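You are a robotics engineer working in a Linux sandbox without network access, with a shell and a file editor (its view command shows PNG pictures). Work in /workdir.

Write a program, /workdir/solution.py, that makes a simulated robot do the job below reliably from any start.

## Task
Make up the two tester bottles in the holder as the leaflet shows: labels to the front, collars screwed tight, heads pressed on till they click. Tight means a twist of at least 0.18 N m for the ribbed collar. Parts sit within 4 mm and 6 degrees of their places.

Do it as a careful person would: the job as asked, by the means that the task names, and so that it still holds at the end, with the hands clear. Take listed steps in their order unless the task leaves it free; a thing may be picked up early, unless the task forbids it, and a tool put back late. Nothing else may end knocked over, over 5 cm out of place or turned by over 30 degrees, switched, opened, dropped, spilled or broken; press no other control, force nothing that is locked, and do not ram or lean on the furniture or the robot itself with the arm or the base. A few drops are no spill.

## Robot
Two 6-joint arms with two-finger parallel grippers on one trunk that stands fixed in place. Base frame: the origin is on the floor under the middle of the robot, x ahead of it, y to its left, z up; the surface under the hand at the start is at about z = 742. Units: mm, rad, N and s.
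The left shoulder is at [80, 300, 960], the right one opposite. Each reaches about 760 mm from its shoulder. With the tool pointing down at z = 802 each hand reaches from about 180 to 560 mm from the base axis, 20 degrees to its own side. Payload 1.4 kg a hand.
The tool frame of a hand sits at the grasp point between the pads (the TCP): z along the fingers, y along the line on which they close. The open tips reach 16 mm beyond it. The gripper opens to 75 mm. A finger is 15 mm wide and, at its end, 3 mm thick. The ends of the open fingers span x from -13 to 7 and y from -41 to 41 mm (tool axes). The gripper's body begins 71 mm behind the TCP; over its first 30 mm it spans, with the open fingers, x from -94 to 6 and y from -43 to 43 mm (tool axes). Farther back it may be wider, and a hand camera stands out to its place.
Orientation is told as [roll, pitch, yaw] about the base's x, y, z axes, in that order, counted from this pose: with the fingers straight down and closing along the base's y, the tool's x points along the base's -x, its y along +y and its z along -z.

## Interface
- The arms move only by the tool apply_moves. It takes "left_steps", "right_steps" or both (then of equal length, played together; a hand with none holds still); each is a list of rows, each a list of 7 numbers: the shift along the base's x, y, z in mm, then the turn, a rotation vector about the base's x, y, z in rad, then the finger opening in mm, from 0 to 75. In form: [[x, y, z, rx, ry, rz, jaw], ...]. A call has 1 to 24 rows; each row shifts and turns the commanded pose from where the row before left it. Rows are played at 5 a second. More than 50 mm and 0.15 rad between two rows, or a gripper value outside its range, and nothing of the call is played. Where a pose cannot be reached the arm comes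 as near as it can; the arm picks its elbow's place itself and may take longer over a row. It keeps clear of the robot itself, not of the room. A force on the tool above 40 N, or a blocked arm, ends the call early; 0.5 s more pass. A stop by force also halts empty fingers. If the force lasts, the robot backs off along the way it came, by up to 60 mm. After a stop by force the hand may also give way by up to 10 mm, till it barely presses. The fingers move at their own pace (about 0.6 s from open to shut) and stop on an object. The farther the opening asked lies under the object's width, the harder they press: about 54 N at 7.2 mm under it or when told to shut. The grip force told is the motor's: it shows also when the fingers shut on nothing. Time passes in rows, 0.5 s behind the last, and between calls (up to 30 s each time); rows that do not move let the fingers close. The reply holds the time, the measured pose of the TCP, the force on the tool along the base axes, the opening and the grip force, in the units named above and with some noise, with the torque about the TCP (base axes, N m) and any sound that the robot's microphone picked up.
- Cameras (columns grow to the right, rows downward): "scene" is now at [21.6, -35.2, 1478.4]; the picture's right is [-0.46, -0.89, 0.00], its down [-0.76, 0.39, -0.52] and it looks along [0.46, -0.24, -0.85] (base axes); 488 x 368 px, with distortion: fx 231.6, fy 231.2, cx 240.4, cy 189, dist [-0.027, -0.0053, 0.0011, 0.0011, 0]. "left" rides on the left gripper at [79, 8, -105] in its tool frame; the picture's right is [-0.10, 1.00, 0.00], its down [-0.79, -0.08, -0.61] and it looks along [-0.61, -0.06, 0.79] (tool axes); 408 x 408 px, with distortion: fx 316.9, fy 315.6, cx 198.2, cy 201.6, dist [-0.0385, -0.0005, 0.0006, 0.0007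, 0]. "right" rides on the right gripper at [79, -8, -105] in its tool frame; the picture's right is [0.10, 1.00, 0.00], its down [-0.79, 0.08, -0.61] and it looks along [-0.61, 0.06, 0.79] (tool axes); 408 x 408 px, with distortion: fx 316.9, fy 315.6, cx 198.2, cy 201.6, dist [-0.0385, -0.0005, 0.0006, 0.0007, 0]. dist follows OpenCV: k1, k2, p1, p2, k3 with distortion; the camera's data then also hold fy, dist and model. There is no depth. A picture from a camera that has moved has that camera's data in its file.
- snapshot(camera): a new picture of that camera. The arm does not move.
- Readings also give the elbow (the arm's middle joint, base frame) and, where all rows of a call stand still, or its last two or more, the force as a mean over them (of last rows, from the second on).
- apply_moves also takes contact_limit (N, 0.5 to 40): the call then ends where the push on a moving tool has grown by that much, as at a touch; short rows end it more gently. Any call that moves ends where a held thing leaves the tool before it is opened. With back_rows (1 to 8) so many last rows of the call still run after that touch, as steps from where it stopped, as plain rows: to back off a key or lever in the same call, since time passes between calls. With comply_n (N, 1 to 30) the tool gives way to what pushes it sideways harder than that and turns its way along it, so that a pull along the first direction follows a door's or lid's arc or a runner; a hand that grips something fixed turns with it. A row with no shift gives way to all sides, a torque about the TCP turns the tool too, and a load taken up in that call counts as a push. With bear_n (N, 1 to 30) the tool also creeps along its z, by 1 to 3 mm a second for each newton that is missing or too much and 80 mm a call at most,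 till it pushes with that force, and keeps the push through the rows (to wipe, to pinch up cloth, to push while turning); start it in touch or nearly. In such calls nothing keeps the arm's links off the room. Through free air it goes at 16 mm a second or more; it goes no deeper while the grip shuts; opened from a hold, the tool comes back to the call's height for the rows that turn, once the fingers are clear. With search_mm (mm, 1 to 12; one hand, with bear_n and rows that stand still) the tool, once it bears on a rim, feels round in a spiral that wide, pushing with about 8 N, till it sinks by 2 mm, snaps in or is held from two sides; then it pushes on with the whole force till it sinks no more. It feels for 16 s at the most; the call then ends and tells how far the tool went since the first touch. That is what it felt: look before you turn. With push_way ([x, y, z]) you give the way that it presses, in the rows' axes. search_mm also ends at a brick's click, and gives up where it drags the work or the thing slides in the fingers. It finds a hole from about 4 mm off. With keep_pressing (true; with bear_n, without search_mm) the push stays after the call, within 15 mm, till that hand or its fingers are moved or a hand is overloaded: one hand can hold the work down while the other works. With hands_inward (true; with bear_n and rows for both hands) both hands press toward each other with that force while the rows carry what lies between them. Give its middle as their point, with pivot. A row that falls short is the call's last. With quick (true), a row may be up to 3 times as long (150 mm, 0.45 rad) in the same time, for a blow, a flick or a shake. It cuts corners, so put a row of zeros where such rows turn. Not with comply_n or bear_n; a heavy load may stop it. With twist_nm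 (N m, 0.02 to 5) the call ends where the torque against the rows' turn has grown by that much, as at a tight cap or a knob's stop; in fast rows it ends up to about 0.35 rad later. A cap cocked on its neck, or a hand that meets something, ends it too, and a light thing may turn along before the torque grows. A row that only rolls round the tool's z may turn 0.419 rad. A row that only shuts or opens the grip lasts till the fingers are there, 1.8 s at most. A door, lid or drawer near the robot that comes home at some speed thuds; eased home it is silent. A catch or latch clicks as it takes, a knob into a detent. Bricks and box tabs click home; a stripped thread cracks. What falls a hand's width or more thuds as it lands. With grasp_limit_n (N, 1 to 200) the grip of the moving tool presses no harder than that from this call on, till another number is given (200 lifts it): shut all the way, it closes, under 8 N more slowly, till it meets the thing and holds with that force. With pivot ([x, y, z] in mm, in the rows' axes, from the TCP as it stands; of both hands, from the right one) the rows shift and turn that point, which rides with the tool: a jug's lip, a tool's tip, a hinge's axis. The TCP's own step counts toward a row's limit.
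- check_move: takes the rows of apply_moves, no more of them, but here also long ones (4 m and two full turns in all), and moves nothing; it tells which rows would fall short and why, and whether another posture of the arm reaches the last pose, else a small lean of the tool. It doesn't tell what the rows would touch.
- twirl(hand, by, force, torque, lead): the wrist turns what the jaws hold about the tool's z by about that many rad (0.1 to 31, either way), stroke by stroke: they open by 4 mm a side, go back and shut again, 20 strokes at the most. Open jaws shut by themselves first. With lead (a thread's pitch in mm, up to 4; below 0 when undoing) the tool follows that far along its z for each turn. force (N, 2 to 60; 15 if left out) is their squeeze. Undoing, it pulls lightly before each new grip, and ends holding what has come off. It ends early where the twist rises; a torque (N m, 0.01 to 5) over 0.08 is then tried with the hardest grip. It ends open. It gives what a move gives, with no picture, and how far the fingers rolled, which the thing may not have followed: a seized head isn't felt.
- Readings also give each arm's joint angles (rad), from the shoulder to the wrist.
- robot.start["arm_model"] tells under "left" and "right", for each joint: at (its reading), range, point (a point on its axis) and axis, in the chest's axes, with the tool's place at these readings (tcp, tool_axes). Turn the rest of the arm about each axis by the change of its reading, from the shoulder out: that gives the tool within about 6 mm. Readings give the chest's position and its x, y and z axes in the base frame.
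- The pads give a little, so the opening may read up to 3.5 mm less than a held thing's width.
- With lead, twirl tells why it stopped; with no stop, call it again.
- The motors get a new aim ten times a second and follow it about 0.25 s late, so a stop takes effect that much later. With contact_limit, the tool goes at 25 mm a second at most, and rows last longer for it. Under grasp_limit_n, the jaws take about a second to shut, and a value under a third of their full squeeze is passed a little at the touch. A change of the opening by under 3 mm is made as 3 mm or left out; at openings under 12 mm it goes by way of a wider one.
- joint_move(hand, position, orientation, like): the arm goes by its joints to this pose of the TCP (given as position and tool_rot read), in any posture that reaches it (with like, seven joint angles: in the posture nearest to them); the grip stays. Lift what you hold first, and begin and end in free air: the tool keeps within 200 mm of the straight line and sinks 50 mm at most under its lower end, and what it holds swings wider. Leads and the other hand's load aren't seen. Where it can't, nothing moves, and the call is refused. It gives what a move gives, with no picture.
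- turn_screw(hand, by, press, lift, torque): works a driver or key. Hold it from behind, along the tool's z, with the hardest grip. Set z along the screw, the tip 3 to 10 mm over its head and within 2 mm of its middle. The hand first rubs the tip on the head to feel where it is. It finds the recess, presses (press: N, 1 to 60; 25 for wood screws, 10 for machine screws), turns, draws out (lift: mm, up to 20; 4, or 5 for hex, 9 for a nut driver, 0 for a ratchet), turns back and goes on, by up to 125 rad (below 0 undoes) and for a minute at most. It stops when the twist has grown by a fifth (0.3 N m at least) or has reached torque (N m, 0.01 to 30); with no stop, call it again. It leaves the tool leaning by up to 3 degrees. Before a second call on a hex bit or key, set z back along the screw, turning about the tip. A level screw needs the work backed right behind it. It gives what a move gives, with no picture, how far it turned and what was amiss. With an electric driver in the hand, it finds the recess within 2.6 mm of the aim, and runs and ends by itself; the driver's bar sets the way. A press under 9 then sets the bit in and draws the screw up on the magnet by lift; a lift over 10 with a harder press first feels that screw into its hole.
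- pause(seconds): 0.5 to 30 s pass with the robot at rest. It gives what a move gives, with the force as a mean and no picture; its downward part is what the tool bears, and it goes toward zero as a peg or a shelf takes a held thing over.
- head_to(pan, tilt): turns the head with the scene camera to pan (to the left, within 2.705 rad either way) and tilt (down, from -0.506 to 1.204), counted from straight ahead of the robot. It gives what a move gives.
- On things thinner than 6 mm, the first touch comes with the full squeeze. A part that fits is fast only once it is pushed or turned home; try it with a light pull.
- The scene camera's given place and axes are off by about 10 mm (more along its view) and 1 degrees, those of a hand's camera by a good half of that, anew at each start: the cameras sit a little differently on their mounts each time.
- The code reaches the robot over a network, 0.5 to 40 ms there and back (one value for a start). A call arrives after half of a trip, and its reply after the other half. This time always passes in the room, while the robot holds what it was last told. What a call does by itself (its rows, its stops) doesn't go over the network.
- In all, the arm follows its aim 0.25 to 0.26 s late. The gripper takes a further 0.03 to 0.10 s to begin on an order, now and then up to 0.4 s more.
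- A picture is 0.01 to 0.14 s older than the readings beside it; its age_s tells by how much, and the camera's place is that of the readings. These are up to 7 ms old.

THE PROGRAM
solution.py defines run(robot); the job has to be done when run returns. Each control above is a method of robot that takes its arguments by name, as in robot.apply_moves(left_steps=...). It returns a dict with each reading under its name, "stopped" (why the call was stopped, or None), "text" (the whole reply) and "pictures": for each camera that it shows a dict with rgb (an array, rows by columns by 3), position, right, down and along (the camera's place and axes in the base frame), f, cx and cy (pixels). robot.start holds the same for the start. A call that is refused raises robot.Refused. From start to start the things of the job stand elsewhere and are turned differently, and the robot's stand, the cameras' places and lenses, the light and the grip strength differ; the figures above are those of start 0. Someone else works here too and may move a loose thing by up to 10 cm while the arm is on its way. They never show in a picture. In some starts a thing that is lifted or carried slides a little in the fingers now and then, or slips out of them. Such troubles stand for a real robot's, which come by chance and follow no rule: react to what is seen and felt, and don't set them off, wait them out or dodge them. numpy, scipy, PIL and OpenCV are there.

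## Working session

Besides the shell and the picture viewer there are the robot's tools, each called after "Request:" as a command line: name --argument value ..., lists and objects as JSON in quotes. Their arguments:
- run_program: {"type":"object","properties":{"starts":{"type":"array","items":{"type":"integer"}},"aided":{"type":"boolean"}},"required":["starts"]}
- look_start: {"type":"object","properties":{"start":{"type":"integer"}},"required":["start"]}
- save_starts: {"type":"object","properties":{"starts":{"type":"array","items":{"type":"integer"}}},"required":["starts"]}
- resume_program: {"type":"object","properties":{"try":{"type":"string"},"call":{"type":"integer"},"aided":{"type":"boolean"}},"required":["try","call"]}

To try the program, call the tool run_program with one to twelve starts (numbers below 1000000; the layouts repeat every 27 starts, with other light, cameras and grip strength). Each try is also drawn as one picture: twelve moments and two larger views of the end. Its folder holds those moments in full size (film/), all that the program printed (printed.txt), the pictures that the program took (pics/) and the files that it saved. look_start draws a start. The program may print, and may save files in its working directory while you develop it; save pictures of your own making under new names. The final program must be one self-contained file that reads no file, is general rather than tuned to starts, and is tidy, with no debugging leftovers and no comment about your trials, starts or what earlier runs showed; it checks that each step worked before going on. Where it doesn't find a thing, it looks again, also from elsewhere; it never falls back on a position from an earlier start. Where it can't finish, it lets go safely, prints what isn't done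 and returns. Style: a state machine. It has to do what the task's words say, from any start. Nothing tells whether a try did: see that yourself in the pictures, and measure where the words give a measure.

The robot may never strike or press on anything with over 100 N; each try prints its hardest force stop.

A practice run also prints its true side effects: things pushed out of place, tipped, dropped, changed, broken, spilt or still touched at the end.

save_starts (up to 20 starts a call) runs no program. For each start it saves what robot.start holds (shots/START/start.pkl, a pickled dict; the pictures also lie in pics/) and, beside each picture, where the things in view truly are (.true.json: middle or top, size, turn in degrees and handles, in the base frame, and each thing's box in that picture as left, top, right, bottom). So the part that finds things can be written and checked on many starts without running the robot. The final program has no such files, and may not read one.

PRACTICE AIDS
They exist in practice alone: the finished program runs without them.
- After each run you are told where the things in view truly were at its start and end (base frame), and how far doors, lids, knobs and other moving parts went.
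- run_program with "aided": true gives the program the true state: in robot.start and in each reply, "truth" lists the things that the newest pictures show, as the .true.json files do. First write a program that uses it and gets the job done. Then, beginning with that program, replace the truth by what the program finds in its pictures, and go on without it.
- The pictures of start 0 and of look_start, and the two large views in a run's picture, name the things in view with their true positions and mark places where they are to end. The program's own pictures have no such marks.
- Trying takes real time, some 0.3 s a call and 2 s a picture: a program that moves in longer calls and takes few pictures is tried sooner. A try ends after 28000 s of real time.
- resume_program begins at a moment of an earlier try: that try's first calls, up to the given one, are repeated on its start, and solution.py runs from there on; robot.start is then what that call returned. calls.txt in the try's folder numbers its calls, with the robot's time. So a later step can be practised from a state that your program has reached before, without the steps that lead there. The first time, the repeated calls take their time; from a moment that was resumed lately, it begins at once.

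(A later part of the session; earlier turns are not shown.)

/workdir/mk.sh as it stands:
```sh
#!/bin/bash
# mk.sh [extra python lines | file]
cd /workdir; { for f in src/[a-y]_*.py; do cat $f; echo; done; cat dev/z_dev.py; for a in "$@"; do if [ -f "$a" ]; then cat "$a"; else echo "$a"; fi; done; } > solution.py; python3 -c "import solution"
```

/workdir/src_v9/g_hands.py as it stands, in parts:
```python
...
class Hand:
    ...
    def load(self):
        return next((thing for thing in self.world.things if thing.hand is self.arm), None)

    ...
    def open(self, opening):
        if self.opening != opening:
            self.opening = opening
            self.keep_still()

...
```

Request:
run_program --starts '[300,301,302,303,304,305,306,307,308,309,310,311]'

```text
start 300: the program ran to its end; ended at 732 s after 525 calls; force stops 0; side effects: none; picture: runs/057_start300/film.png
truly, at the start (base frame, mm): green bottle middle [513.0, 99.0, 833.0], turned -90.0 degrees; green neck ring middle [457.0, 159.0, 759.0], turned 156.0 degrees; pump middle [523.0, -308.0, 858.0], turned -90.0 degrees; pink bottle middle [513.0, 199.0, 833.0], turned -90.0 degrees; pink neck ring middle [415.0, 93.0, 759.0], turned -1.0 degrees; pump middle [522.0, -378.0, 858.0], turned -90.0 degrees; ribbed collar middle [435.0, -264.0, 763.0], turned -90.0 degrees; pump head middle [422.0, -366.0, 764.0], turned -90.0 degrees; ribbed collar middle [435.0, -316.0, 763.0], turned -90.0 degrees; pump head middle [421.0, -416.0, 764.0], turned -90.0 degrees; bottle board middle [473.0, 149.0, 749.0], turned -90.0 degrees; pump board middle [475.0, -343.0, 829.0], turned -90.0 degrees
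truly, at the end (base frame, mm): green bottle middle [446.0, -33.0, 837.0], turned -89.0 degrees; green neck ring middle [445.0, -34.0, 891.0], turned 123.0 degrees; pump middle [447.0, -33.0, 862.0], turned -47.0 degrees; pink bottle middle [449.0, -134.0, 837.0], turned -89.0 degrees; pink neck ring middle [448.0, -133.0, 891.0], turned -17.0 degrees; pump middle [449.0, -134.0, 862.0], turned -54.0 degrees; ribbed collar middle [449.0, -134.0, 912.0], turned -75.0 degrees; pump head middle [434.0, -34.0, 957.0], turned -90.0 degrees; ribbed collar middle [446.0, -33.0, 912.0], turned -130.0 degrees; pump head middle [436.0, -135.0, 956.0], turned -89.0 degrees; pump board middle [475.0, -343.0, 829.0], turned -91.0 degrees
Both testers are made up.

start 301: the program ran to its end; ended at 864 s after 644 calls; force stops 0; side effects: none; picture: runs/057_start301/film.png
truly, at the start (base frame, mm): green bottle middle [517.0, 233.0, 826.0], turned -98.0 degrees; pump middle [508.0, -159.0, 851.0], turned -92.0 degrees; pink bottle middle [504.0, 359.0, 826.0], turned -87.0 degrees; pink neck ring middle [447.0, 383.0, 752.0], turned -13.0 degrees; pump middle [505.0, -229.0, 851.0], turned -92.0 degrees; ribbed collar middle [441.0, -89.0, 756.0], turned -141.0 degrees; pump head middle [405.0, -214.0, 757.0], turned -92.0 degrees; ribbed collar middle [420.0, -165.0, 756.0], turned -92.0 degrees; pump head middle [403.0, -264.0, 757.0], turned -92.0 degrees; bottle holder middle [438.0, 63.0, 764.0], turned -92.0 degrees; bottle board middle [467.0, 307.0, 742.0], turned -87.0 degrees; pump board middle [459.0, -192.0, 822.0], turned -92.0 degrees
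truly, at the end (base frame, mm): green bottle middle [444.0, 113.0, 830.0], turned -92.0 degrees; green neck ring middle [445.0, 113.0, 884.0], turned -44.0 degrees; pump middle [445.0, 113.0, 855.0], turned -43.0 degrees; pink bottle middle [441.0, 13.0, 830.0], turned -92.0 degrees; pink neck ring middle [440.0, 14.0, 884.0], turned -96.0 degrees; pump middle [441.0, 13.0, 855.0], turned -56.0 degrees; ribbed collar middle [444.0, 113.0, 905.0], turned -157.0 degrees; pump head middle [432.0, 113.0, 949.0], turned -92.0 degrees; ribbed collar middle [441.0, 13.0, 905.0], turned -95.0 degrees; pump head middle [428.0, 13.0, 949.0], turned -92.0 degrees; bottle board middle [467.0, 307.0, 742.0], turned -87.0 degrees
Both testers are made up.

start 302: the program ran to its end; ended at 804 s after 582 calls; force stops 0; side effects: none; picture: runs/057_start302/film.png
truly, at the start (base frame, mm): green bottle middle [518.0, 7.0, 819.0], turned -99.0 degrees; green neck ring middle [589.0, 35.0, 737.0], turned 28.0 degrees; pump middle [464.0, -405.0, 844.0], turned -99.0 degrees; pink bottle middle [533.0, 106.0, 819.0], turned -99.0 degrees; pink neck ring middle [405.0, 110.0, 742.0], turned 148.0 degrees; pump middle [453.0, -474.0, 844.0], turned -99.0 degrees; ribbed collar middle [383.0, -349.0, 749.0], turned -99.0 degrees; pump head middle [355.0, -448.0, 750.0], turned -99.0 degrees; ribbed collar middle [375.0, -400.0, 749.0], turned -99.0 degrees; pump head middle [348.0, -497.0, 750.0], turned -99.0 degrees; pump board middle [411.0, -432.0, 815.0], turned -99.0 degrees; bottle holder middle [420.0, -175.0, 757.0], turned -99.0 degrees; bottle board middle [486.0, 62.0, 735.0], turned -99.0 degrees
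truly, at the end (base frame, mm): green bottle middle [432.0, -126.0, 823.0], turned -99.0 degrees; green neck ring middle [431.0, -126.0, 877.0], turned 16.0 degrees; pump middle [433.0, -126.0, 848.0], turned -49.0 degrees; pink bottle middle [417.0, -226.0, 823.0], turned -100.0 degrees; pink neck ring middle [416.0, -226.0, 877.0], turned 112.0 degrees; pump middle [417.0, -227.0, 848.0], turned -54.0 degrees; ribbed collar middle [417.0, -226.0, 898.0], turned -96.0 degrees; pump head middle [420.0, -124.0, 942.0], turned -100.0 degrees; ribbed collar middle [432.0, -126.0, 898.0], turned -31.0 degrees; pump head middle [405.0, -224.0, 942.0], turned -100.0 degrees; pump board middle [411.0, -432.0, 815.0], turned -99.0 degrees
Both testers are made up.

start 303: the program ran to its end; ended at 803 s after 591 calls; force stops 0; side effects: none; picture: runs/057_start303/film.png
truly, at the start (base frame, mm): green bottle middle [579.0, 113.0, 836.0], turned -106.0 degrees; green neck ring middle [489.0, 258.0, 761.0], turned 74.0 degrees; pump middle [502.0, -283.0, 861.0], turned -104.0 degrees; pink bottle middle [606.0, 209.0, 836.0], turned -106.0 degrees; pink neck ring middle [546.0, 184.0, 762.0], turned -108.0 degrees; pump middle [485.0, -351.0, 861.0], turned -104.0 degrees; ribbed collar middle [415.0, -222.0, 766.0], turned 71.0 degrees; pump head middle [390.0, -317.0, 767.0], turned -104.0 degrees; ribbed collar middle [414.0, -271.0, 766.0], turned -104.0 degrees; pump head middle [378.0, -365.0, 767.0], turned -104.0 degrees; bottle board middle [554.0, 172.0, 752.0], turned -106.0 degrees; pump board middle [447.0, -306.0, 832.0], turned -104.0 degrees; teal t-shirt middle [610.0, -562.0, 776.0], its own corners (two of the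 hem, then the upper outer ends) [[667.0, -594.0, 750.0], [660.0, -503.0, 750.0], [637.0, -469.0, 749.0], [633.0, -652.0, 749.0]], the middle of its top edge [518.0, -517.0, 750.0], 20% lying open; bottle holder middle [479.0, -51.0, 774.0], turned -104.0 degrees; orange towel middle [817.0, 334.0, 775.0], its own corners [[834.0, 207.0, 750.0], [776.0, 353.0, 752.0], [867.0, 363.0, 786.0], [833.0, 250.0, 791.0]], 17% lying open
truly, at the end (base frame, mm): green bottle middle [496.0, -3.0, 840.0], turned -104.0 degrees; green neck ring middle [495.0, -4.0, 894.0], turned 64.0 degrees; pump middle [496.0, -3.0, 865.0], turned -42.0 degrees; pink bottle middle [471.0, -101.0, 840.0], turned -104.0 degrees; pink neck ring middle [471.0, -101.0, 894.0], turned -152.0 degrees; pump middle [472.0, -102.0, 865.0], turned -59.0 degrees; ribbed collar middle [496.0, -3.0, 915.0], turned 83.0 degrees; pump head middle [483.0, 0.0, 959.0], turned -104.0 degrees; ribbed collar middle [471.0, -101.0, 915.0], turned -147.0 degrees; pump head middle [459.0, -99.0, 959.0], turned -104.0 degrees; pump board middle [447.0, -306.0, 832.0], turned -104.0 degrees
Both testers are made up.

start 304: the program ran to its end; ended at 755 s after 526 calls; force stops 0; side effects: none; picture: runs/057_start304/film.png
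truly, at the start (base frame, mm): green bottle middle [517.0, -28.0, 823.0], turned -110.0 degrees; green neck ring middle [439.0, 117.0, 748.0], turned 18.0 degrees; pump middle [421.0, -430.0, 848.0], turned -104.0 degrees; pink bottle middle [552.0, 66.0, 823.0], turned -110.0 degrees; pink neck ring middle [441.0, -22.0, 749.0], turned -74.0 degrees; pump middle [404.0, -498.0, 848.0], turned -104.0 degrees; ribbed collar middle [346.0, -367.0, 753.0], turned -104.0 degrees; pump head middle [322.0, -468.0, 754.0], turned -83.0 degrees; ribbed collar middle [334.0, -417.0, 753.0], turned -104.0 degrees; pump head middle [297.0, -511.0, 754.0], turned -104.0 degrees; pump board middle [366.0, -452.0, 819.0], turned -104.0 degrees; bottle holder middle [398.0, -197.0, 761.0], turned -104.0 degrees; bottle board middle [497.0, 33.0, 739.0], turned -110.0 degrees
truly, at the end (base frame, mm): green bottle middle [415.0, -150.0, 827.0], turned -104.0 degrees; green neck ring middle [414.0, -149.0, 881.0], turned -90.0 degrees; pump middle [416.0, -150.0, 852.0], turned -57.0 degrees; pink bottle middle [391.0, -246.0, 827.0], turned -104.0 degrees; pink neck ring middle [391.0, -246.0, 881.0], turned -94.0 degrees; pump middle [391.0, -246.0, 852.0], turned -76.0 degrees; ribbed collar middle [415.0, -150.0, 902.0], turned -44.0 degrees; pump head middle [403.0, -147.0, 946.0], turned -105.0 degrees; ribbed collar middle [391.0, -246.0, 902.0], turned -45.0 degrees; pump head middle [378.0, -243.0, 946.0], turned -105.0 degrees; pump board middle [366.0, -452.0, 819.0], turned -104.0 degrees; teal t-shirt middle [530.0, -708.0, 763.0], its own corners (two of the hem, then the upper outer ends) [[586.0, -740.0, 737.0], [579.0, -649.0, 737.0], [557.0, -615.0, 736.0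], [553.0, -798.0, 736.0]], the middle of its top edge [438.0, -663.0, 737.0], 20% lying open
Both testers are made up.

start 305: the program ran to its end; ended at 728 s after 542 calls; force stops 0; side effects: none; picture: runs/057_start305/film.png
truly, at the start (base frame, mm): green bottle middle [541.0, 99.0, 829.0], turned -76.0 degrees; green neck ring middle [408.0, 175.0, 755.0], turned -86.0 degrees; pump middle [520.0, -314.0, 854.0], turned -94.0 degrees; pink bottle middle [531.0, 203.0, 829.0], turned -92.0 degrees; pink neck ring middle [403.0, 103.0, 754.0], turned 174.0 degrees; pump middle [516.0, -384.0, 854.0], turned -94.0 degrees; ribbed collar middle [451.0, -264.0, 759.0], turned 24.0 degrees; pump head middle [416.0, -366.0, 760.0], turned -94.0 degrees; ribbed collar middle [432.0, -317.0, 759.0], turned -94.0 degrees; pump head middle [412.0, -416.0, 760.0], turned -94.0 degrees; bottle board middle [490.0, 155.0, 745.0], turned -92.0 degrees; pump board middle [470.0, -346.0, 825.0], turned -94.0 degrees
truly, at the end (base frame, mm): green bottle middle [457.0, -39.0, 833.0], turned -92.0 degrees; green neck ring middle [456.0, -39.0, 887.0], turned -77.0 degrees; pump middle [458.0, -40.0, 858.0], turned -59.0 degrees; pink bottle middle [453.0, -139.0, 833.0], turned -93.0 degrees; pink neck ring middle [454.0, -138.0, 887.0], turned 168.0 degrees; pump middle [454.0, -138.0, 858.0], turned -64.0 degrees; ribbed collar middle [453.0, -139.0, 908.0], turned 38.0 degrees; pump head middle [445.0, -39.0, 952.0], turned -92.0 degrees; ribbed collar middle [457.0, -39.0, 908.0], turned -136.0 degrees; pump head middle [441.0, -138.0, 952.0], turned -92.0 degrees; pump board middle [470.0, -346.0, 825.0], turned -94.0 degrees
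Both testers are made up.

start 306: the program ran to its end; ended at 843 s after 620 calls; force stops 0; side effects: none; picture: runs/057_start306/film.png
truly, at the start (base frame, mm): green bottle middle [527.0, 227.0, 826.0], turned 18.0 degrees; green neck ring middle [493.0, 358.0, 752.0], turned -84.0 degrees; pump middle [537.0, -184.0, 850.0], turned -92.0 degrees; pink bottle middle [551.0, 331.0, 826.0], turned -92.0 degrees; pink neck ring middle [616.0, 202.0, 744.0], turned -133.0 degrees; ribbed collar middle [471.0, -129.0, 756.0], turned -159.0 degrees; pump head middle [434.0, -238.0, 757.0], turned -92.0 degrees; ribbed collar middle [449.0, -189.0, 756.0], turned -92.0 degrees; pump head middle [432.0, -288.0, 757.0], turned -92.0 degrees; pump board middle [488.0, -217.0, 822.0], turned -92.0 degrees; bottle holder middle [468.0, 39.0, 764.0], turned -92.0 degrees; bottle board middle [509.0, 283.0, 742.0], turned -92.0 degrees
truly, at the end (base frame, mm): green bottle middle [475.0, 89.0, 830.0], turned -92.0 degrees; green neck ring middle [474.0, 88.0, 884.0], turned -114.0 degrees; pump middle [476.0, 89.0, 854.0], turned -69.0 degrees; pink bottle middle [471.0, -11.0, 830.0], turned -93.0 degrees; pink neck ring middle [470.0, -12.0, 884.0], turned -167.0 degrees; pump middle [472.0, -11.0, 854.0], turned -77.0 degrees; ribbed collar middle [471.0, -11.0, 905.0], turned 177.0 degrees; pump head middle [463.0, 89.0, 949.0], turned -94.0 degrees; ribbed collar middle [475.0, 89.0, 905.0], turned -77.0 degrees; pump head middle [458.0, -11.0, 948.0], turned -93.0 degrees
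pink bottle for the holder: it is not where it was
collar for the pink bottle: it is not where it was
Both testers are made up.

start 307: the program ran to its end; ended at 971 s after 666 calls; force stops 0; side effects: none; picture: runs/057_start307/film.png
truly, at the start (base frame, mm): green bottle middle [418.0, 378.0, 835.0], turned -79.0 degrees; green neck ring middle [336.0, 457.0, 761.0], turned -106.0 degrees; pump middle [548.0, -13.0, 860.0], turned -75.0 degrees; pink bottle middle [413.0, 470.0, 835.0], turned -162.0 degrees; pink neck ring middle [498.0, 413.0, 753.0], turned -138.0 degrees; pump middle [566.0, -80.0, 860.0], turned -75.0 degrees; ribbed collar middle [452.0, 6.0, 765.0], turned -75.0 degrees; pump head middle [465.0, -95.0, 766.0], turned -75.0 degrees; ribbed collar middle [465.0, -44.0, 765.0], turned -75.0 degrees; pump head middle [478.0, -144.0, 766.0], turned -75.0 degrees; pump board middle [510.0, -59.0, 831.0], turned -75.0 degrees; bottle board middle [369.0, 420.0, 751.0], turned -79.0 degrees; teal t-shirt middle [776.0, -205.0, 775.0], its own corners (two of the hem, then the upper outer ends) [[842.0, -206.0, 749.0], [792.0, -129.0, 749.0], [756.0, -111.0, 749.0], [840.0, -273.0, 749.0]], the middle of its top edge [675.0, -210.0, 749.0], 20% lying open; orange towel middle [528.0, 680.0, 774.0], its own corners [[604.0, 578.0, 749.0], [483.0, 677.0, 751.0], [558.0, 730.0, 785.0], [582.0, 614.0, 790.0]], 17% lying open
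truly, at the end (base frame, mm): green bottle middle [408.0, 230.0, 839.0], turned -75.0 degrees; green neck ring middle [407.0, 229.0, 893.0], turned -148.0 degrees; pump middle [408.0, 229.0, 864.0], turned -16.0 degrees; pink bottle middle [434.0, 132.0, 839.0], turned -75.0 degrees; pink neck ring middle [433.0, 133.0, 893.0], turned -180.0 degrees; pump middle [434.0, 132.0, 864.0], turned -50.0 degrees; ribbed collar middle [408.0, 230.0, 914.0], turned -65.0 degrees; pump head middle [396.0, 226.0, 959.0], turned -76.0 degrees; ribbed collar middle [434.0, 132.0, 914.0], turned -61.0 degrees; pump head middle [421.0, 128.0, 958.0], turned -76.0 degrees; bottle board middle [369.0, 420.0, 751.0], turned -79.0 degrees; orange towel middle [528.0, 680.0, 774.0], its own corners [[604.0, 578.0, 749.0], [483.0, 677.0, 751.0], [558.0, 730.0, 785.0], [582.0, 614.0, 790.0]], 17% lying open
green bottle for the holder: it is not where it was
green bottle for the holder: it is not where it was
Both testers are made up.

start 308: the program ran to its end; ended at 773 s after 566 calls; force stops 0; side effects: none; picture: runs/057_start308/film.png
truly, at the start (base frame, mm): green bottle middle [486.0, 157.0, 835.0], turned 48.0 degrees; pump middle [555.0, -241.0, 860.0], turned -84.0 degrees; pink bottle middle [473.0, 233.0, 835.0], turned -21.0 degrees; pink neck ring middle [392.0, 145.0, 761.0], turned -30.0 degrees; pump middle [562.0, -310.0, 860.0], turned -84.0 degrees; ribbed collar middle [463.0, -207.0, 765.0], turned -84.0 degrees; pump head middle [461.0, -310.0, 766.0], turned -84.0 degrees; ribbed collar middle [469.0, -259.0, 765.0], turned -84.0 degrees; pump head middle [505.0, -354.0, 766.0], turned 61.0 degrees; bottle board middle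 [450.0, 231.0, 751.0], turned -84.0 degrees; pump board middle [511.0, -280.0, 831.0], turned -84.0 degrees; orange towel middle [644.0, 447.0, 774.0], its own corners [[703.0, 333.0, 749.0], [599.0, 451.0, 751.0], [681.0, 491.0, 785.0], [687.0, 373.0, 790.0]], 17% lying open
truly, at the end (base frame, mm): green bottle middle [455.0, 20.0, 839.0], turned -84.0 degrees; green neck ring middle [455.0, 21.0, 893.0], turned -54.0 degrees; pump middle [456.0, 20.0, 864.0], turned -52.0 degrees; pink bottle middle [465.0, -79.0, 839.0], turned -85.0 degrees; pink neck ring middle [465.0, -79.0, 893.0], turned -87.0 degrees; pump middle [466.0, -79.0, 864.0], turned -40.0 degrees; ribbed collar middle [456.0, 20.0, 914.0], turned -38.0 degrees; pump head middle [443.0, 19.0, 959.0], turned -84.0 degrees; ribbed collar middle [466.0, -79.0, 914.0], turned -23.0 degrees; pump head middle [505.0, -354.0, 766.0], turned 61.0 degrees
head for the green bottle: the right arm fell short
head for the green bottle: the left arm fell short
head for the green bottle: the left arm fell short
head for the green bottle: the left arm fell short
head for the green bottle: the left arm fell short
head for the green bottle: the left arm fell short
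head for the green bottle: the left arm fell short
head for the green bottle: the left arm fell short
head for the green bottle: the left arm fell short
Not done: head for the green bottle; head for the pink bottle

start 309: the program ran to its end; ended at 270 s after 214 calls; force stops 0; side effects: tester pump1 on the floor; picture: runs/057_start309/film.png
truly, at the start (base frame, mm): green bottle middle [489.0, 329.0, 832.0], turned -88.0 degrees; green neck ring middle [357.0, 357.0, 755.0], turned 15.0 degrees; pump middle [559.0, -69.0, 857.0], turned -73.0 degrees; pink bottle middle [499.0, 462.0, 832.0], turned -95.0 degrees; pink neck ring middle [434.0, 357.0, 758.0], turned -95.0 degrees; pump middle [579.0, -136.0, 857.0], turned -73.0 degrees; ribbed collar middle [478.0, -40.0, 762.0], turned 88.0 degrees; pump head middle [479.0, -155.0, 763.0], turned -73.0 degrees; ribbed collar middle [477.0, -103.0, 762.0], turned -73.0 degrees; pump head middle [494.0, -203.0, 763.0], turned -73.0 degrees; pump board middle [523.0, -117.0, 828.0], turned -73.0 degrees; bottle board middle [448.0, 378.0, 748.0], turned -88.0 degrees; teal t-shirt middle [782.0, -280.0, 772.0], its own corners (two of the hem, then the upper outer ends) [[848.0, -286.0, 745.0], [803.0, -205.0, 745.0], [769.0, -184.0, 745.0], [841.0, -352.0, 745.0]], the middle of its top edge [681.0, -277.0, 746.0], 20% lying open
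truly, at the end (base frame, mm): green bottle middle [446.0, 180.0, 836.0], turned -79.0 degrees; green neck ring middle [446.0, 179.0, 890.0], turned -6.0 degrees; pump middle [19.0, -503.0, 12.0], turned 88.0 degrees; pink bottle middle [466.0, 82.0, 836.0], turned -80.0 degrees; pink neck ring middle [466.0, 82.0, 890.0], turned -139.0 degrees; pump middle [579.0, -136.0, 857.0], turned -73.0 degrees; ribbed collar middle [478.0, -40.0, 762.0], turned 88.0 degrees; pump head middle [479.0, -155.0, 763.0], turned -73.0 degrees; ribbed collar middle [477.0, -103.0, 762.0], turned -73.0 degrees; pump head middle [494.0, -203.0, 763.0], turned -73.0 degrees; bottle board middle [448.0, 378.0, 748.0], turned -88.0 degrees
pump for the green bottle: no room to put the pump down
pump for the green bottle: no room to put the pump down
pump for the green bottle: no room to put the pump down
pump for the green bottle: no room to put the pump down
pump for the green bottle: no room to put the pump down
pump for the green bottle: no room to put the pump down
pump for the green bottle: no room to put the pump down
pump for the green bottle: no room to put the pump down
pump for the green bottle: no room to put the pump down
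Not done: pump for the green bottle; pump for the pink bottle; collar for the green bottle; collar for the pink bottle; head for the green bottle; head for the pink bottle

start 310: the program ran to its end; ended at 769 s after 540 calls; force stops 0; side effects: none; picture: runs/057_start310/film.png
truly, at the start (base frame, mm): green bottle middle [458.0, 222.0, 835.0], turned -84.0 degrees; green neck ring middle [366.0, 328.0, 761.0], turned -39.0 degrees; pump middle [549.0, -179.0, 860.0], turned -80.0 degrees; pink bottle middle [463.0, 307.0, 835.0], turned -81.0 degrees; pink neck ring middle [388.0, 254.0, 761.0], turned -21.0 degrees; pump middle [562.0, -248.0, 860.0], turned -80.0 degrees; ribbed collar middle [455.0, -153.0, 765.0], turned -80.0 degrees; pump head middle [460.0, -255.0, 766.0], turned -80.0 degrees; ribbed collar middle [464.0, -204.0, 765.0], turned -80.0 degrees; pump head middle [469.0, -305.0, 766.0], turned -80.0 degrees; bottle board middle [413.0, 267.0, 751.0], turned -84.0 degrees; pump board middle [508.0, -222.0, 831.0], turned -80.0 degrees; orange towel middle [585.0, 513.0, 773.0], its own corners [[653.0, 404.0, 748.0], [540.0, 514.0, 750.0], [619.0, 560.0, 784.0], [634.0, 443.0, 790.0]], 17% lying open; bottle holder middle [433.0, 23.0, 773.0], turned -80.0 degrees; tester leaflet middle [731.0, 143.0, 880.0], turned -81.0 degrees; teal t-shirt middle [762.0, -389.0, 775.0], its own corners (two of the hem, then the upper outer ends) [[827.0, -396.0, 749.0], [783.0, -315.0, 749.0], [749.0, -294.0, 748.0], [819.0, -462.0, 748.0]], the middle of its top edge [660.0, -386.0, 749.0], 20% lying open
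truly, at the end (base frame, mm): green bottle middle [429.0, 73.0, 839.0], turned -80.0 degrees; green neck ring middle [429.0, 74.0, 893.0], turned -93.0 degrees; pump middle [429.0, 73.0, 864.0], turned -17.0 degrees; pink bottle middle [447.0, -25.0, 839.0], turned -80.0 degrees; pink neck ring middle [447.0, -24.0, 893.0], turned -130.0 degrees; pump middle [447.0, -25.0, 864.0], turned -41.0 degrees; ribbed collar middle [429.0, 73.0, 914.0], turned -87.0 degrees; pump head middle [416.0, 71.0, 958.0], turned -81.0 degrees; ribbed collar middle [447.0, -25.0, 914.0], turned -88.0 degrees; pump head middle [434.0, -27.0, 958.0], turned -80.0 degrees; bottle board middle [413.0, 267.0, 751.0], turned -84.0 degrees; orange towel middle [585.0, 513.0, 773.0], its own corners [[653.0, 404.0, 748.0], [540.0, 514.0, 750.0], [619.0, 560.0, 784.0], [634.0, 443.0, 790.0]], 17% lying open
Both testers are made up.

start 311: the program ran to its end; ended at 812 s after 590 calls; force stops 0; side effects: none; picture: runs/057_start311/film.png
truly, at the start (base frame, mm): green bottle middle [478.0, 265.0, 831.0], turned -73.0 degrees; green neck ring middle [363.0, 370.0, 757.0], turned -101.0 degrees; pump middle [544.0, -149.0, 856.0], turned -81.0 degrees; pink bottle middle [471.0, 356.0, 831.0], turned -169.0 degrees; pink neck ring middle [421.0, 252.0, 757.0], turned 137.0 degrees; pump middle [554.0, -218.0, 856.0], turned -81.0 degrees; ribbed collar middle [450.0, -120.0, 761.0], turned -81.0 degrees; pump head middle [474.0, -211.0, 762.0], turned -85.0 degrees; ribbed collar middle [458.0, -171.0, 761.0], turned -81.0 degrees; pump head middle [460.0, -272.0, 762.0], turned -81.0 degrees; pump board middle [501.0, -191.0, 827.0], turned -81.0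 degrees; bottle holder middle [434.0, 57.0, 769.0], turned -81.0 degrees; bottle board middle [426.0, 302.0, 747.0], turned -73.0 degrees; teal t-shirt middle [750.0, -365.0, 771.0], its own corners (two of the hem, then the upper outer ends) [[815.0, -373.0, 745.0], [774.0, -291.0, 745.0], [740.0, -269.0, 744.0], [806.0, -440.0, 744.0]], the middle of its top edge [648.0, -359.0, 745.0], 20% lying open
truly, at the end (base frame, mm): green bottle middle [431.0, 107.0, 835.0], turned -81.0 degrees; green neck ring middle [431.0, 107.0, 889.0], turned -146.0 degrees; pump middle [432.0, 107.0, 860.0], turned -52.0 degrees; pink bottle middle [446.0, 8.0, 835.0], turned -82.0 degrees; pink neck ring middle [445.0, 8.0, 889.0], turned 94.0 degrees; pump middle [447.0, 8.0, 860.0], turned -42.0 degrees; ribbed collar middle [431.0, 107.0, 910.0], turned -102.0 degrees; pump head middle [419.0, 106.0, 954.0], turned -83.0 degrees; ribbed collar middle [446.0, 8.0, 910.0], turned -78.0 degrees; pump head middle [434.0, 5.0, 954.0], turned -81.0 degrees; bottle board middle [426.0, 302.0, 747.0], turned -73.0 degrees
Both testers are made up.
```

View /workdir/runs/057_start308/film.png

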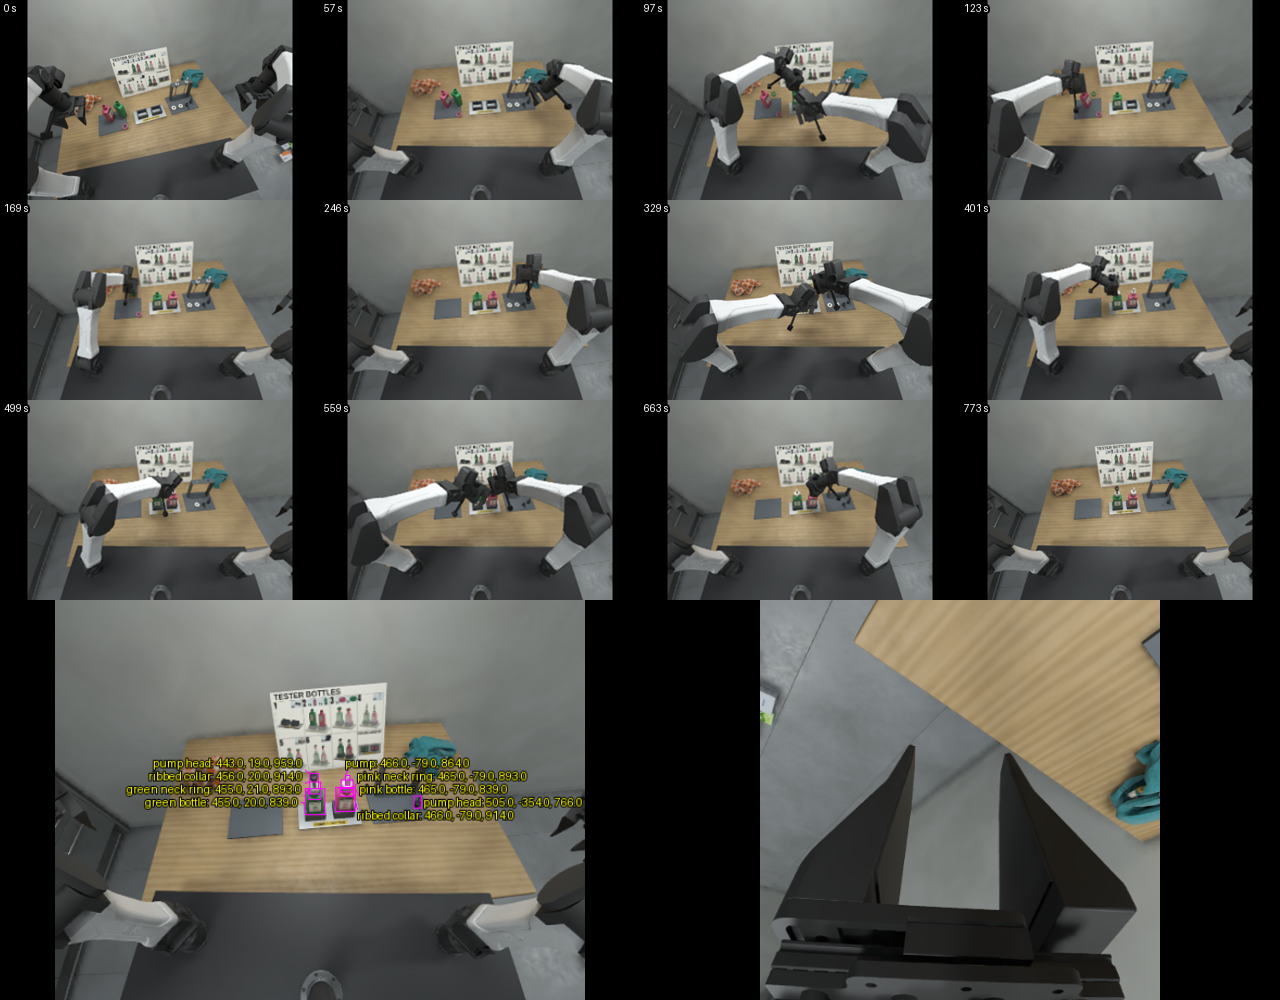

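```bash
cd /workdir; ls runs/057_start308 runs/057_start308/pics | tail -30; tail -50 runs/057_start308/calls.txt | cut -c1-260
```

```text
546_right.json
546_right.png
548_right.json
548_right.png
550_right.json
550_right.png
551_scene.json
551_scene.png
554_right.json
554_right.png
556_right.json
556_right.png
561_right.json
561_right.png
564_scene.json
564_scene.png
567_left.json
567_left.png
568_right.json
568_right.png
569_left.json
569_left.png
571_right.json
571_right.png
572_left.json
572_left.png
577_right.json
577_right.png
578_left.json
578_left.png
517 710.8 s apply_moves
518 711.7 s apply_moves
519 712.7 s apply_moves
520 712.7 s snapshot
521 714.9 s apply_moves
522 716.2 s apply_moves
523 716.2 s snapshot
524 720.7 s apply_moves
525 725.6 s apply_moves
526 725.7 s snapshot
527 726.2 s snapshot
528 726.6 s snapshot
529 728.2 s apply_moves
530 728.3 s snapshot
531 728.6 s snapshot
532 732.7 s apply_moves
533 733.7 s apply_moves
534 734.6 s apply_moves
535 735.5 s apply_moves
536 735.5 s snapshot
537 735.9 s snapshot
538 737.9 s apply_moves
539 738.9 s apply_moves
540 740.0 s apply_moves
541 741.1 s apply_moves
542 742.2 s apply_moves
543 743.2 s apply_moves
544 744.1 s apply_moves
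545 744.9 s apply_moves
546 745.8 s apply_moves
547 746.5 s apply_moves
548 747.4 s apply_moves
549 748.2 s apply_moves
550 749.1 s apply_moves
551 749.8 s apply_moves
552 750.8 s apply_moves
553 751.5 s apply_moves
554 752.4 s apply_moves
555 753.2 s apply_moves
556 754.1 s apply_moves
557 754.9 s apply_moves
558 755.8 s apply_moves
559 756.5 s apply_moves
560 757.7 s apply_moves
561 759.2 s apply_moves
562 760.7 s apply_moves
563 765.5 s apply_moves
564 767.0 s apply_moves
565 771.4 s apply_moves
566 772.6 s apply_moves
```

```bash
cd /workdir && cp -r src src_v10 && cat > solution.py <<'E'
def run(robot):
    print(robot.start["text"])
    r=robot.apply_moves(left_steps=[[0,0,0,0,0,0,75]]*2); print(r["text"]); print([k for k in r])
    r=robot.apply_moves(right_steps=[[0,0,0,0,0,0,0]]*2); print(r["text"])
    r=robot.apply_moves(left_steps=[[0,0,0,0,0,0,75]]*2); print(r["text"])
E
ls runs/057_start308
```

```text
calls.txt
film
film.png
pics
printed.txt
solution.py
```

Request:
resume_program --try "057_start308" --call 551

```text
start 308: the program ran to its end; ended at 753 s after 3 calls; force stops 0; side effects: tester head1 is still touched; picture: runs/058_start308/film.png
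truly, at the start (base frame, mm): green bottle middle [486.0, 157.0, 835.0], turned 48.0 degrees; pump middle [555.0, -241.0, 860.0], turned -84.0 degrees; pink bottle middle [473.0, 233.0, 835.0], turned -21.0 degrees; pink neck ring middle [392.0, 145.0, 761.0], turned -30.0 degrees; pump middle [562.0, -310.0, 860.0], turned -84.0 degrees; ribbed collar middle [463.0, -207.0, 765.0], turned -84.0 degrees; pump head middle [461.0, -310.0, 766.0], turned -84.0 degrees; ribbed collar middle [469.0, -259.0, 765.0], turned -84.0 degrees; pump head middle [505.0, -354.0, 766.0], turned 61.0 degrees; bottle board middle [450.0, 231.0, 751.0], turned -84.0 degrees; pump board middle [511.0, -280.0, 831.0], turned -84.0 degrees; orange towel middle [644.0, 447.0, 774.0], its own corners [[703.0, 333.0, 749.0], [599.0, 451.0, 751.0], [681.0, 491.0, 785.0], [687.0, 373.0, 790.0]], 17% lying open
truly, at the end (base frame, mm): green bottle middle [458.0, 20.0, 837.0], turned -84.0 degrees; green neck ring middle [458.0, 21.0, 889.0], turned -54.0 degrees; pump middle [459.0, 20.0, 858.0], turned -52.0 degrees; pink bottle middle [465.0, -79.0, 839.0], turned -85.0 degrees; pink neck ring middle [465.0, -79.0, 893.0], turned -87.0 degrees; pump middle [466.0, -79.0, 864.0], turned -40.0 degrees; ribbed collar middle [460.0, 20.0, 911.0], turned -38.0 degrees; pump head middle [448.0, 19.0, 956.0], turned -84.0 degrees; ribbed collar middle [466.0, -79.0, 914.0], turned -23.0 degrees; bottle holder middle [456.0, -30.0, 773.0], turned -84.0 degrees; bottle board middle [450.0, 231.0, 751.0], turned -84.0 degrees; tester leaflet middle [772.0, -37.0, 880.0], turned -81.0 degrees; pump board middle [511.0, -280.0, 831.0], turned -84.0 degrees; orange towel middle [644.0, 447.0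, 774.0], its own corners [[703.0, 333.0, 749.0], [599.0, 451.0, 751.0], [681.0, 491.0, 785.0], [687.0, 373.0, 790.0]], 17% lying open
15, 0.805, 2.386, 0.831]
right_elbow: [173.0, -164.1, 1173.1]
left joints allow a turn about the tool's z of: [0.698, 0.0]
chest position: [-0.4, 0.0, 960.0]
chest axes: [[1.0, 0.0, 0.0002], [0.0, 1.0, 0.0], [-0.0002, 0.0, 1.0]]
head pan, tilt: [0.0, 0.998]
['stopped', 'text', 'clock', 'left_position', 'left_tool_rot', 'left_contact_force', 'left_mean force', 'left_moment', 'left_finger_gap', 'left_finger_force', 'left_joint angles', 'left_elbow', 'right_position', 'right_tool_rot', 'right_contact_force', 'right_mean force', 'right_moment', 'right_finger_gap', 'right_finger_force', 'right_joint angles', 'right_elbow', "left joints allow a turn about the tool's z of", 'chest position', 'chest axes', 'head pan, tilt', 'pictures']
clock: 751.7
left_position: [457.4, 145.8, 974.3]
left_tool_rot: [-0.03, -0.836, -1.506]
left_contact_force: [0.8, -0.4, 0.0]
left_mean force: [0.86, -0.06, 0.88]
left_moment: [0.02, 0.04, 0.0]
left_finger_gap: 74.8
left_finger_force: 0.0
left_joint angles: [0.15, 0.449, 0.0, 1.389, 1.114, 0.75, -1.286]
left_elbow: [193.0, 280.1, 1198.0]
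right_position: [456.9, 22.8, 962.6]
right_tool_rot: [-0.142, -0.915, -0.099]
right_contact_force: [-1.5, -2.1, 12.1]
right_mean force: [-1.58, -1.23, 12.44]
right_moment: [-0.05, -0.06, -0.01]
right_finger_gap: 23.0
right_finger_force: 47.6
right_joint angles: [0.878, 0.634, 0.0, 1.215, 0.805, 2.386, 0.831]
right_elbow: [173.0, -164.1, 1173.1]
right joints allow a turn about the tool's z of: [1.222, 0.0]
chest position: [-0.4, 0.0, 960.0]
chest axes: [[1.0, 0.0, 0.0002], [0.0, 1.0, 0.0], [-0.0002, 0.0, 1.0]]
head pan, tilt: [0.0, 0.998]
clock: 752.6
left_position: [457.4, 145.8, 974.3]
left_tool_rot: [-0.03, -0.836, -1.506]
left_contact_force: [0.7, -0.1, 1.0]
left_mean force: [0.97, 0.11, 0.75]
left_moment: [0.0, 0.01, 0.01]
left_finger_gap: 74.8
left_finger_force: 0.1
left_joint angles: [0.15, 0.449, 0.0, 1.389, 1.114, 0.75, -1.286]
left_elbow: [193.0, 280.1, 1198.0]
right_position: [456.9, 22.8, 962.6]
right_tool_rot: [-0.142, -0.915, -0.099]
right_contact_force: [-0.8, -1.2, 12.0]
right_mean force: [-1.47, -0.97, 12.53]
right_moment: [0.0, -0.07, 0.0]
right_finger_gap: 23.0
right_finger_force: 46.0
right_joint angles: [0.878, 0.634, 0.0, 1.215, 0.805, 2.386, 0.831]
right_elbow: [173.0, -164.1, 1173.1]
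left joints allow a turn about the tool's z of: [0.698, 0.0]
chest position: [-0.4, 0.0, 960.0]
chest axes: [[1.0, 0.0, 0.0002], [0.0, 1.0, 0.0], [-0.0002, 0.0, 1.0]]
head pan, tilt: [0.0, 0.998]
```

View /workdir/runs/057_start309/film.png

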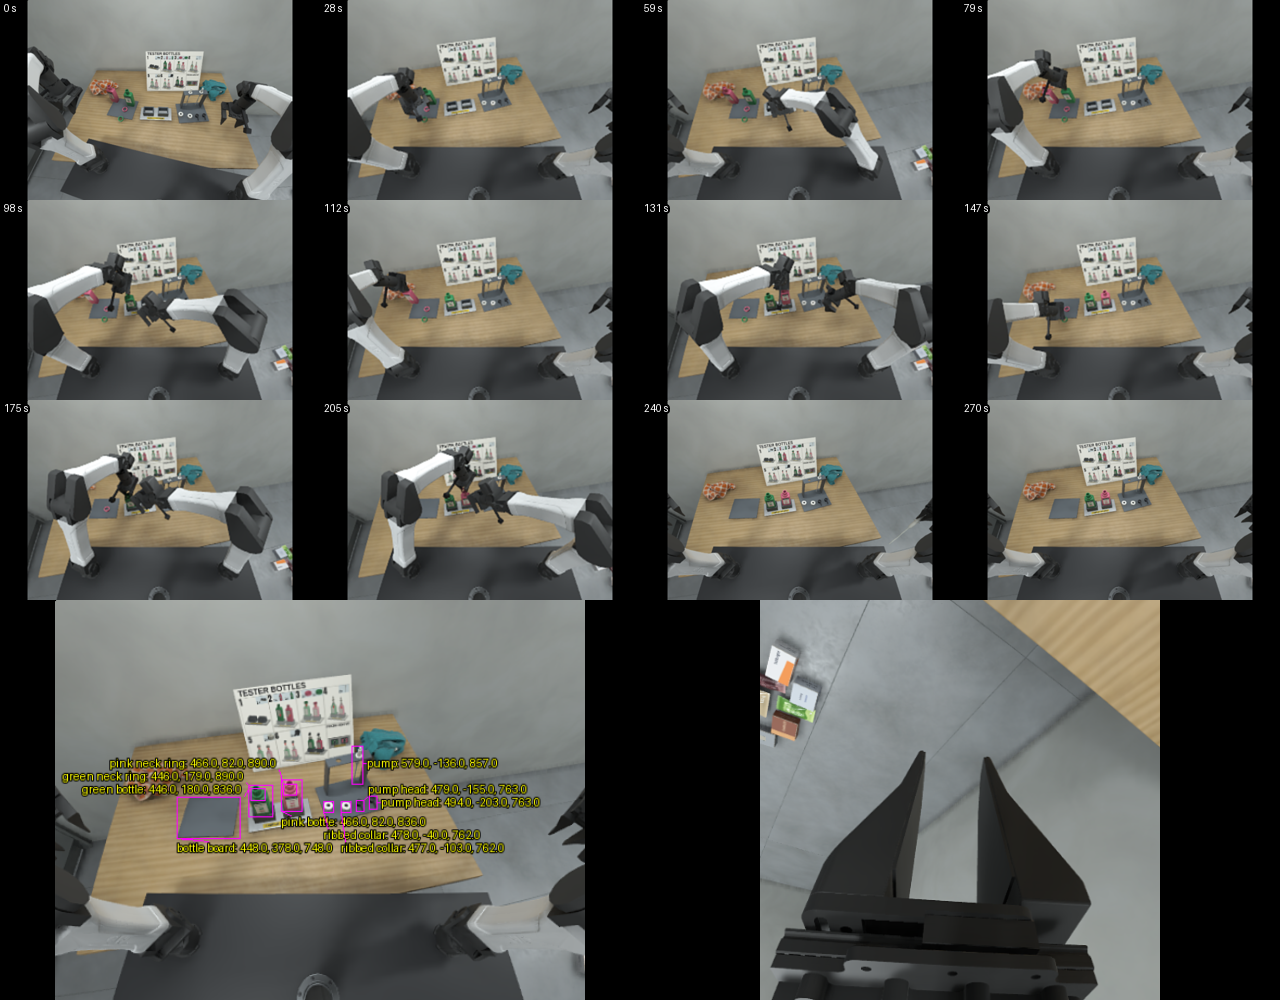

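```bash
cd /workdir && head -50 runs/058_start308/printed.txt | cut -c1-400; tail -45 runs/057_start309/calls.txt; cat runs/057_start309/printed.txt | head -3
```

```text
clock: 749.8
left_position: [457.4, 145.8, 974.3]
left_tool_rot: [-0.03, -0.836, -1.506]
left_contact_force: [0.8, 0.6, 0.1]
left_moment: [-0.01, 0.05, 0.02]
left_finger_gap: 74.8
left_finger_force: 0.1
left_joint angles: [0.15, 0.449, 0.0, 1.389, 1.114, 0.75, -1.286]
left_elbow: [193.0, 280.1, 1198.0]
left hand out of reach, approached as far as the arm can: row 1 (row 1: the arm would meet the other arm; short by 6.0 mm and 0.0 rad)
right_position: [456.9, 22.8, 962.7]
right_tool_rot: [-0.139, -0.913, -0.099]
right_contact_force: [-0.9, -0.9, 12.8]
right_moment: [0.0, -0.03, 0.02]
right_finger_gap: 23.0
right_finger_force: 48.2
right_joint angles: [0.878, 0.634, 0.0, 1.215, 0.805, 2.386, 0.831]
right_elbow: [173.0, -164.1, 1173.1]
left joints allow a turn about the tool's z of: [0.698, 0.0]
chest position: [-0.4, 0.0, 960.0]
chest axes: [[1.0, 0.0, 0.0002], [0.0, 1.0, 0.0], [-0.0002, 0.0, 1.0]]
head pan, tilt: [0.0, 0.998]
clock: 750.8
left_position: [457.4, 145.8, 974.3]
left_tool_rot: [-0.03, -0.836, -1.506]
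left_contact_force: [0.3, 0.2, 1.4]
left_mean force: [0.97, -0.06, 0.79]
left_moment: [0.02, 0.02, 0.04]
left_finger_gap: 74.8
left_finger_force: 0.0
left_joint angles: [0.15, 0.449, 0.0, 1.389, 1.114, 0.75, -1.286]
left_elbow: [193.0, 280.1, 1198.0]
right_position: [456.9, 22.8, 962.6]
right_tool_rot: [-0.142, -0.915, -0.099]
right_contact_force: [-0.9, -1.2, 11.6]
right_mean force: [-1.34, -1.27, 12.65]
right_moment: [0.0, -0.03, 0.03]
right_finger_gap: 23.0
right_finger_force: 46.9
right_joint angles: [0.878, 0.634, 0.0, 1.215, 0.805, 2.386, 0.831]
right_elbow: [173.0, -164.1, 1173.1]
left joints allow a turn about the tool's z of: [0.698, 0.0]
chest position: [-0.4, 0.0, 960.0]
chest axes: [[1.0, 0.0, 0.0002], [0.0, 1.0, 0.0], [-0.0002, 0.0, 1.0]]
head pan, tilt: [0.0, 0.998]
['stopped', 'text', 'clock', 'left_position', 'left_tool_rot', 'left_contact_force', 'left_mean force', 'left_moment', 'left_finger_gap', 'left_finger_force', 'left_joint angles', 'left_elbow', 'right_position', 'right_tool_rot', 'right_contact_force', 'right_mean force', 'right_moment', 'right_finger_gap', 'right_finger_force', 'right_joint angles', 'right_elbow', "left joints allow a turn about 
clock: 751.7
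left_position: [457.4, 145.8, 974.3]
left_tool_rot: [-0.03, -0.836, -1.506]
left_contact_force: [0.8, -0.4, 0.0]
170 218.4 s apply_moves
171 219.7 s apply_moves
172 221.4 s apply_moves
173 221.5 s snapshot
174 222.9 s apply_moves
175 222.9 s snapshot
176 224.3 s apply_moves
177 224.4 s snapshot
178 226.6 s apply_moves
179 230.1 s apply_moves
180 230.2 s snapshot
181 231.2 s apply_moves
182 232.2 s apply_moves
183 233.5 s apply_moves
184 238.9 s apply_moves
185 240.2 s apply_moves
186 240.2 s snapshot
187 241.3 s apply_moves
188 242.3 s apply_moves
189 243.7 s apply_moves
190 244.6 s apply_moves
191 245.6 s apply_moves
192 246.9 s apply_moves
193 246.9 s snapshot
194 248.0 s apply_moves
195 249.0 s apply_moves
196 250.3 s apply_moves
197 251.2 s apply_moves
198 252.2 s apply_moves
199 253.7 s apply_moves
200 255.2 s apply_moves
201 255.2 s snapshot
202 256.3 s apply_moves
203 257.2 s apply_moves
204 258.6 s apply_moves
205 259.5 s apply_moves
206 260.4 s apply_moves
207 261.8 s apply_moves
208 261.8 s snapshot
209 262.9 s apply_moves
210 263.8 s apply_moves
211 265.1 s apply_moves
212 266.3 s apply_moves
213 268.2 s apply_moves
214 269.7 s apply_moves
pump for the green bottle: no room to put the pump down
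pump for the green bottle: no room to put the pump down
pump for the green bottle: no room to put the pump down
```

```bash
cd /workdir && ./mk.sh "STOP=lambda job,i: i==4 and job.state in (State.RECOVER,State.RELEASE)"; sed -n 1,135p src/d_world.py; python3 - <<'E'
import pickle,glob
s=pickle.load(open(sorted(glob.glob('/workdir/shots/*/start.pkl'))[0],'rb'))
for j in s['arm_model']['right']['joints'] if 'joints' in s['arm_model']['right'] else s['arm_model']['right']: print(j)
E
```

```text
# --------------------------------------------------------------------------------------- world

BENCH_FRONT, BENCH_MIDDLE = 170.0, 450 * X
COLOURS = ("green", "pink")


class Thing:
    """Something on the bench. Its pose counts from the hand that holds it, or else from the room."""

    def __init__(self, world, name, shape):
        self.world, self.name, self.shape = world, name, shape
        self.slot = world.allot(np.zeros(6))
        self.nominal, self.hand, self.known = np.eye(4), None, False

    @property
    def local(self):
        return self.nominal @ from_twist(self.world.state[self.slot])

    @property
    def pose(self):
        return self.hand.pose @ self.local if self.hand else self.local

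    def bodies(self):
        return [(self.shape, self.pose)]

    def jacobian(self):
        result = self.hand.jacobian() if self.hand else np.zeros((6, len(self.world.state)))
        result[:, self.slot] = adjoint(self.pose)
        return result


class Arm:
    """An arm's readings and the errors that lie between them and its true pose."""
    PLAY = np.array([0.08, 0.08, 0.1, 0.14, 0.14, 0.2]) * DEG
    SAG_PER_NM = np.array([0, 0.02, 0.02, 0.33, 0.8, 0]) * DEG

    def __init__(self, world, name, start):
        self.world, self.name, self.side = world, name, 1 if name == "left" else -1
        self.zeros = world.allot(np.array([1, 1, 1, 2.5, 2.5, 2.5]) * DEG)
        self.sag = world.allot(np.array([0, 0.05, 0.08, 0.3, 0.5, 0]) * DEG)
        self.play = world.allot(self.PLAY)
        self.footing = world.allot(spread((0.4, 0.8, 0.4), 8))
        self.mount = world.allot(spread(0.35, (4, 4, 7)))
        self.foot = shift(SHOULDER_AXIS * [1, self.side, 1])
        self.joints = None
        self.take_readings(start)
        self.read_mount = inverse(self.read_pose) @ Picture(name, start["pictures"][name]).read_pose

    def take_readings(self, reply):
        axes = Rotation.from_euler("xyz", reply[self.name + "_tool_rot"]).as_matrix()
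        self.gap = reply[self.name + "_finger_gap"]
        self.move_to(pose(axes, reply[self.name + "_position"]) @ POINTING_DOWN)

    def move_to(self, read_pose):
        joints = joints_for(self.side, read_pose)
        if self.joints is not None:
            travel = np.abs(joints - self.joints)
            self.world.fade(self.play, self.PLAY, np.exp(-(travel + 0.3 * travel.max()) / 0.15 - 0.004))
        self.read_pose, self.joints = read_pose, joints

    def joint_errors(self, joints):
        state = self.world.state
        return state[self.zeros] + state[self.play] + (self.SAG_PER_NM + state[self.sag]) * gravity_torques(self.side, joints)

    def stand(self):
        return self.foot @ from_twist(self.world.state[self.footing]) @ inverse(self.foot)

    def frames(self, joints):
        """True frames of the links and the tool at these joint readings."""
        stand = self.stand()
        return [stand @ frame for frame in link_frames(self.side, joints + self.joint_errors(joints))]

    def solve(self, tool):
        """Joint readings at which the tool truly has this pose."""
        joints = joints_for(self.side, inverse(self.stand()) @ tool)
        return joints - self.joint_errors(joints - self.world.state[self.zeros])

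    @property
    def pose(self):
        return self.frames(self.joints)[-1]

    def bearing(self, point):
        x, y, _ = point - origin(self.foot)
        return np.arctan2(y, x)

    @property
    def camera_mount(self):
        return self.read_mount @ from_twist(self.world.state[self.mount])

    def bulk_at(self, joints, gap):
        _, *links, tool = self.frames(joints)
        fingers = [(shape, tool @ shift(side * gap / 2 * Y)) for side, shape in FINGERS.items()]
        return [*fingers, (PALM, tool), (HAND_CAMERA, tool), *zip(LINKS, links)]

    def bulk(self):
        return self.bulk_at(self.joints, self.gap)

    def bodies(self):
        """The fingers, whose outline the arm's own camera is set by."""
        return self.bulk()[:2]

    def joint_twists(self):
        frames = self.frames(self.joints)
        axes = (-self.side * Z, Y, Y, Y, -self.side * X, -self.side * Z)
        return np.column_stack([adjoint(frame)[:, :3] @ axis for frame, axis in zip(frames[:5] + frames[4:5], axes)])

    def jacobian(self):
        by_joint = self.joint_twists()
        result = np.zeros((6, len(self.world.state)))
        result[:, self.zeros] = result[:, self.play] = by_joint
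        result[:, self.sag] = by_joint * gravity_torques(self.side, self.joints)
        result[:, self.footing] = adjoint(self.foot)
        return result


@dataclass
class Match:
    """How many edge points of a thing were due in a picture, and what share of them was there."""
    due: int = 0
    share: float = 0.0

    @property
    def sure(self):
        return self.due >= 15 and self.share >= 0.66

    @property
    def good(self):
        return self.due >= 10 and self.share >= 0.55

    @property
    def bad(self):
        return self.due >= 10 and self.share < 0.4


class World:
at
range
point
axis
slides
tcp
tool_axes
```

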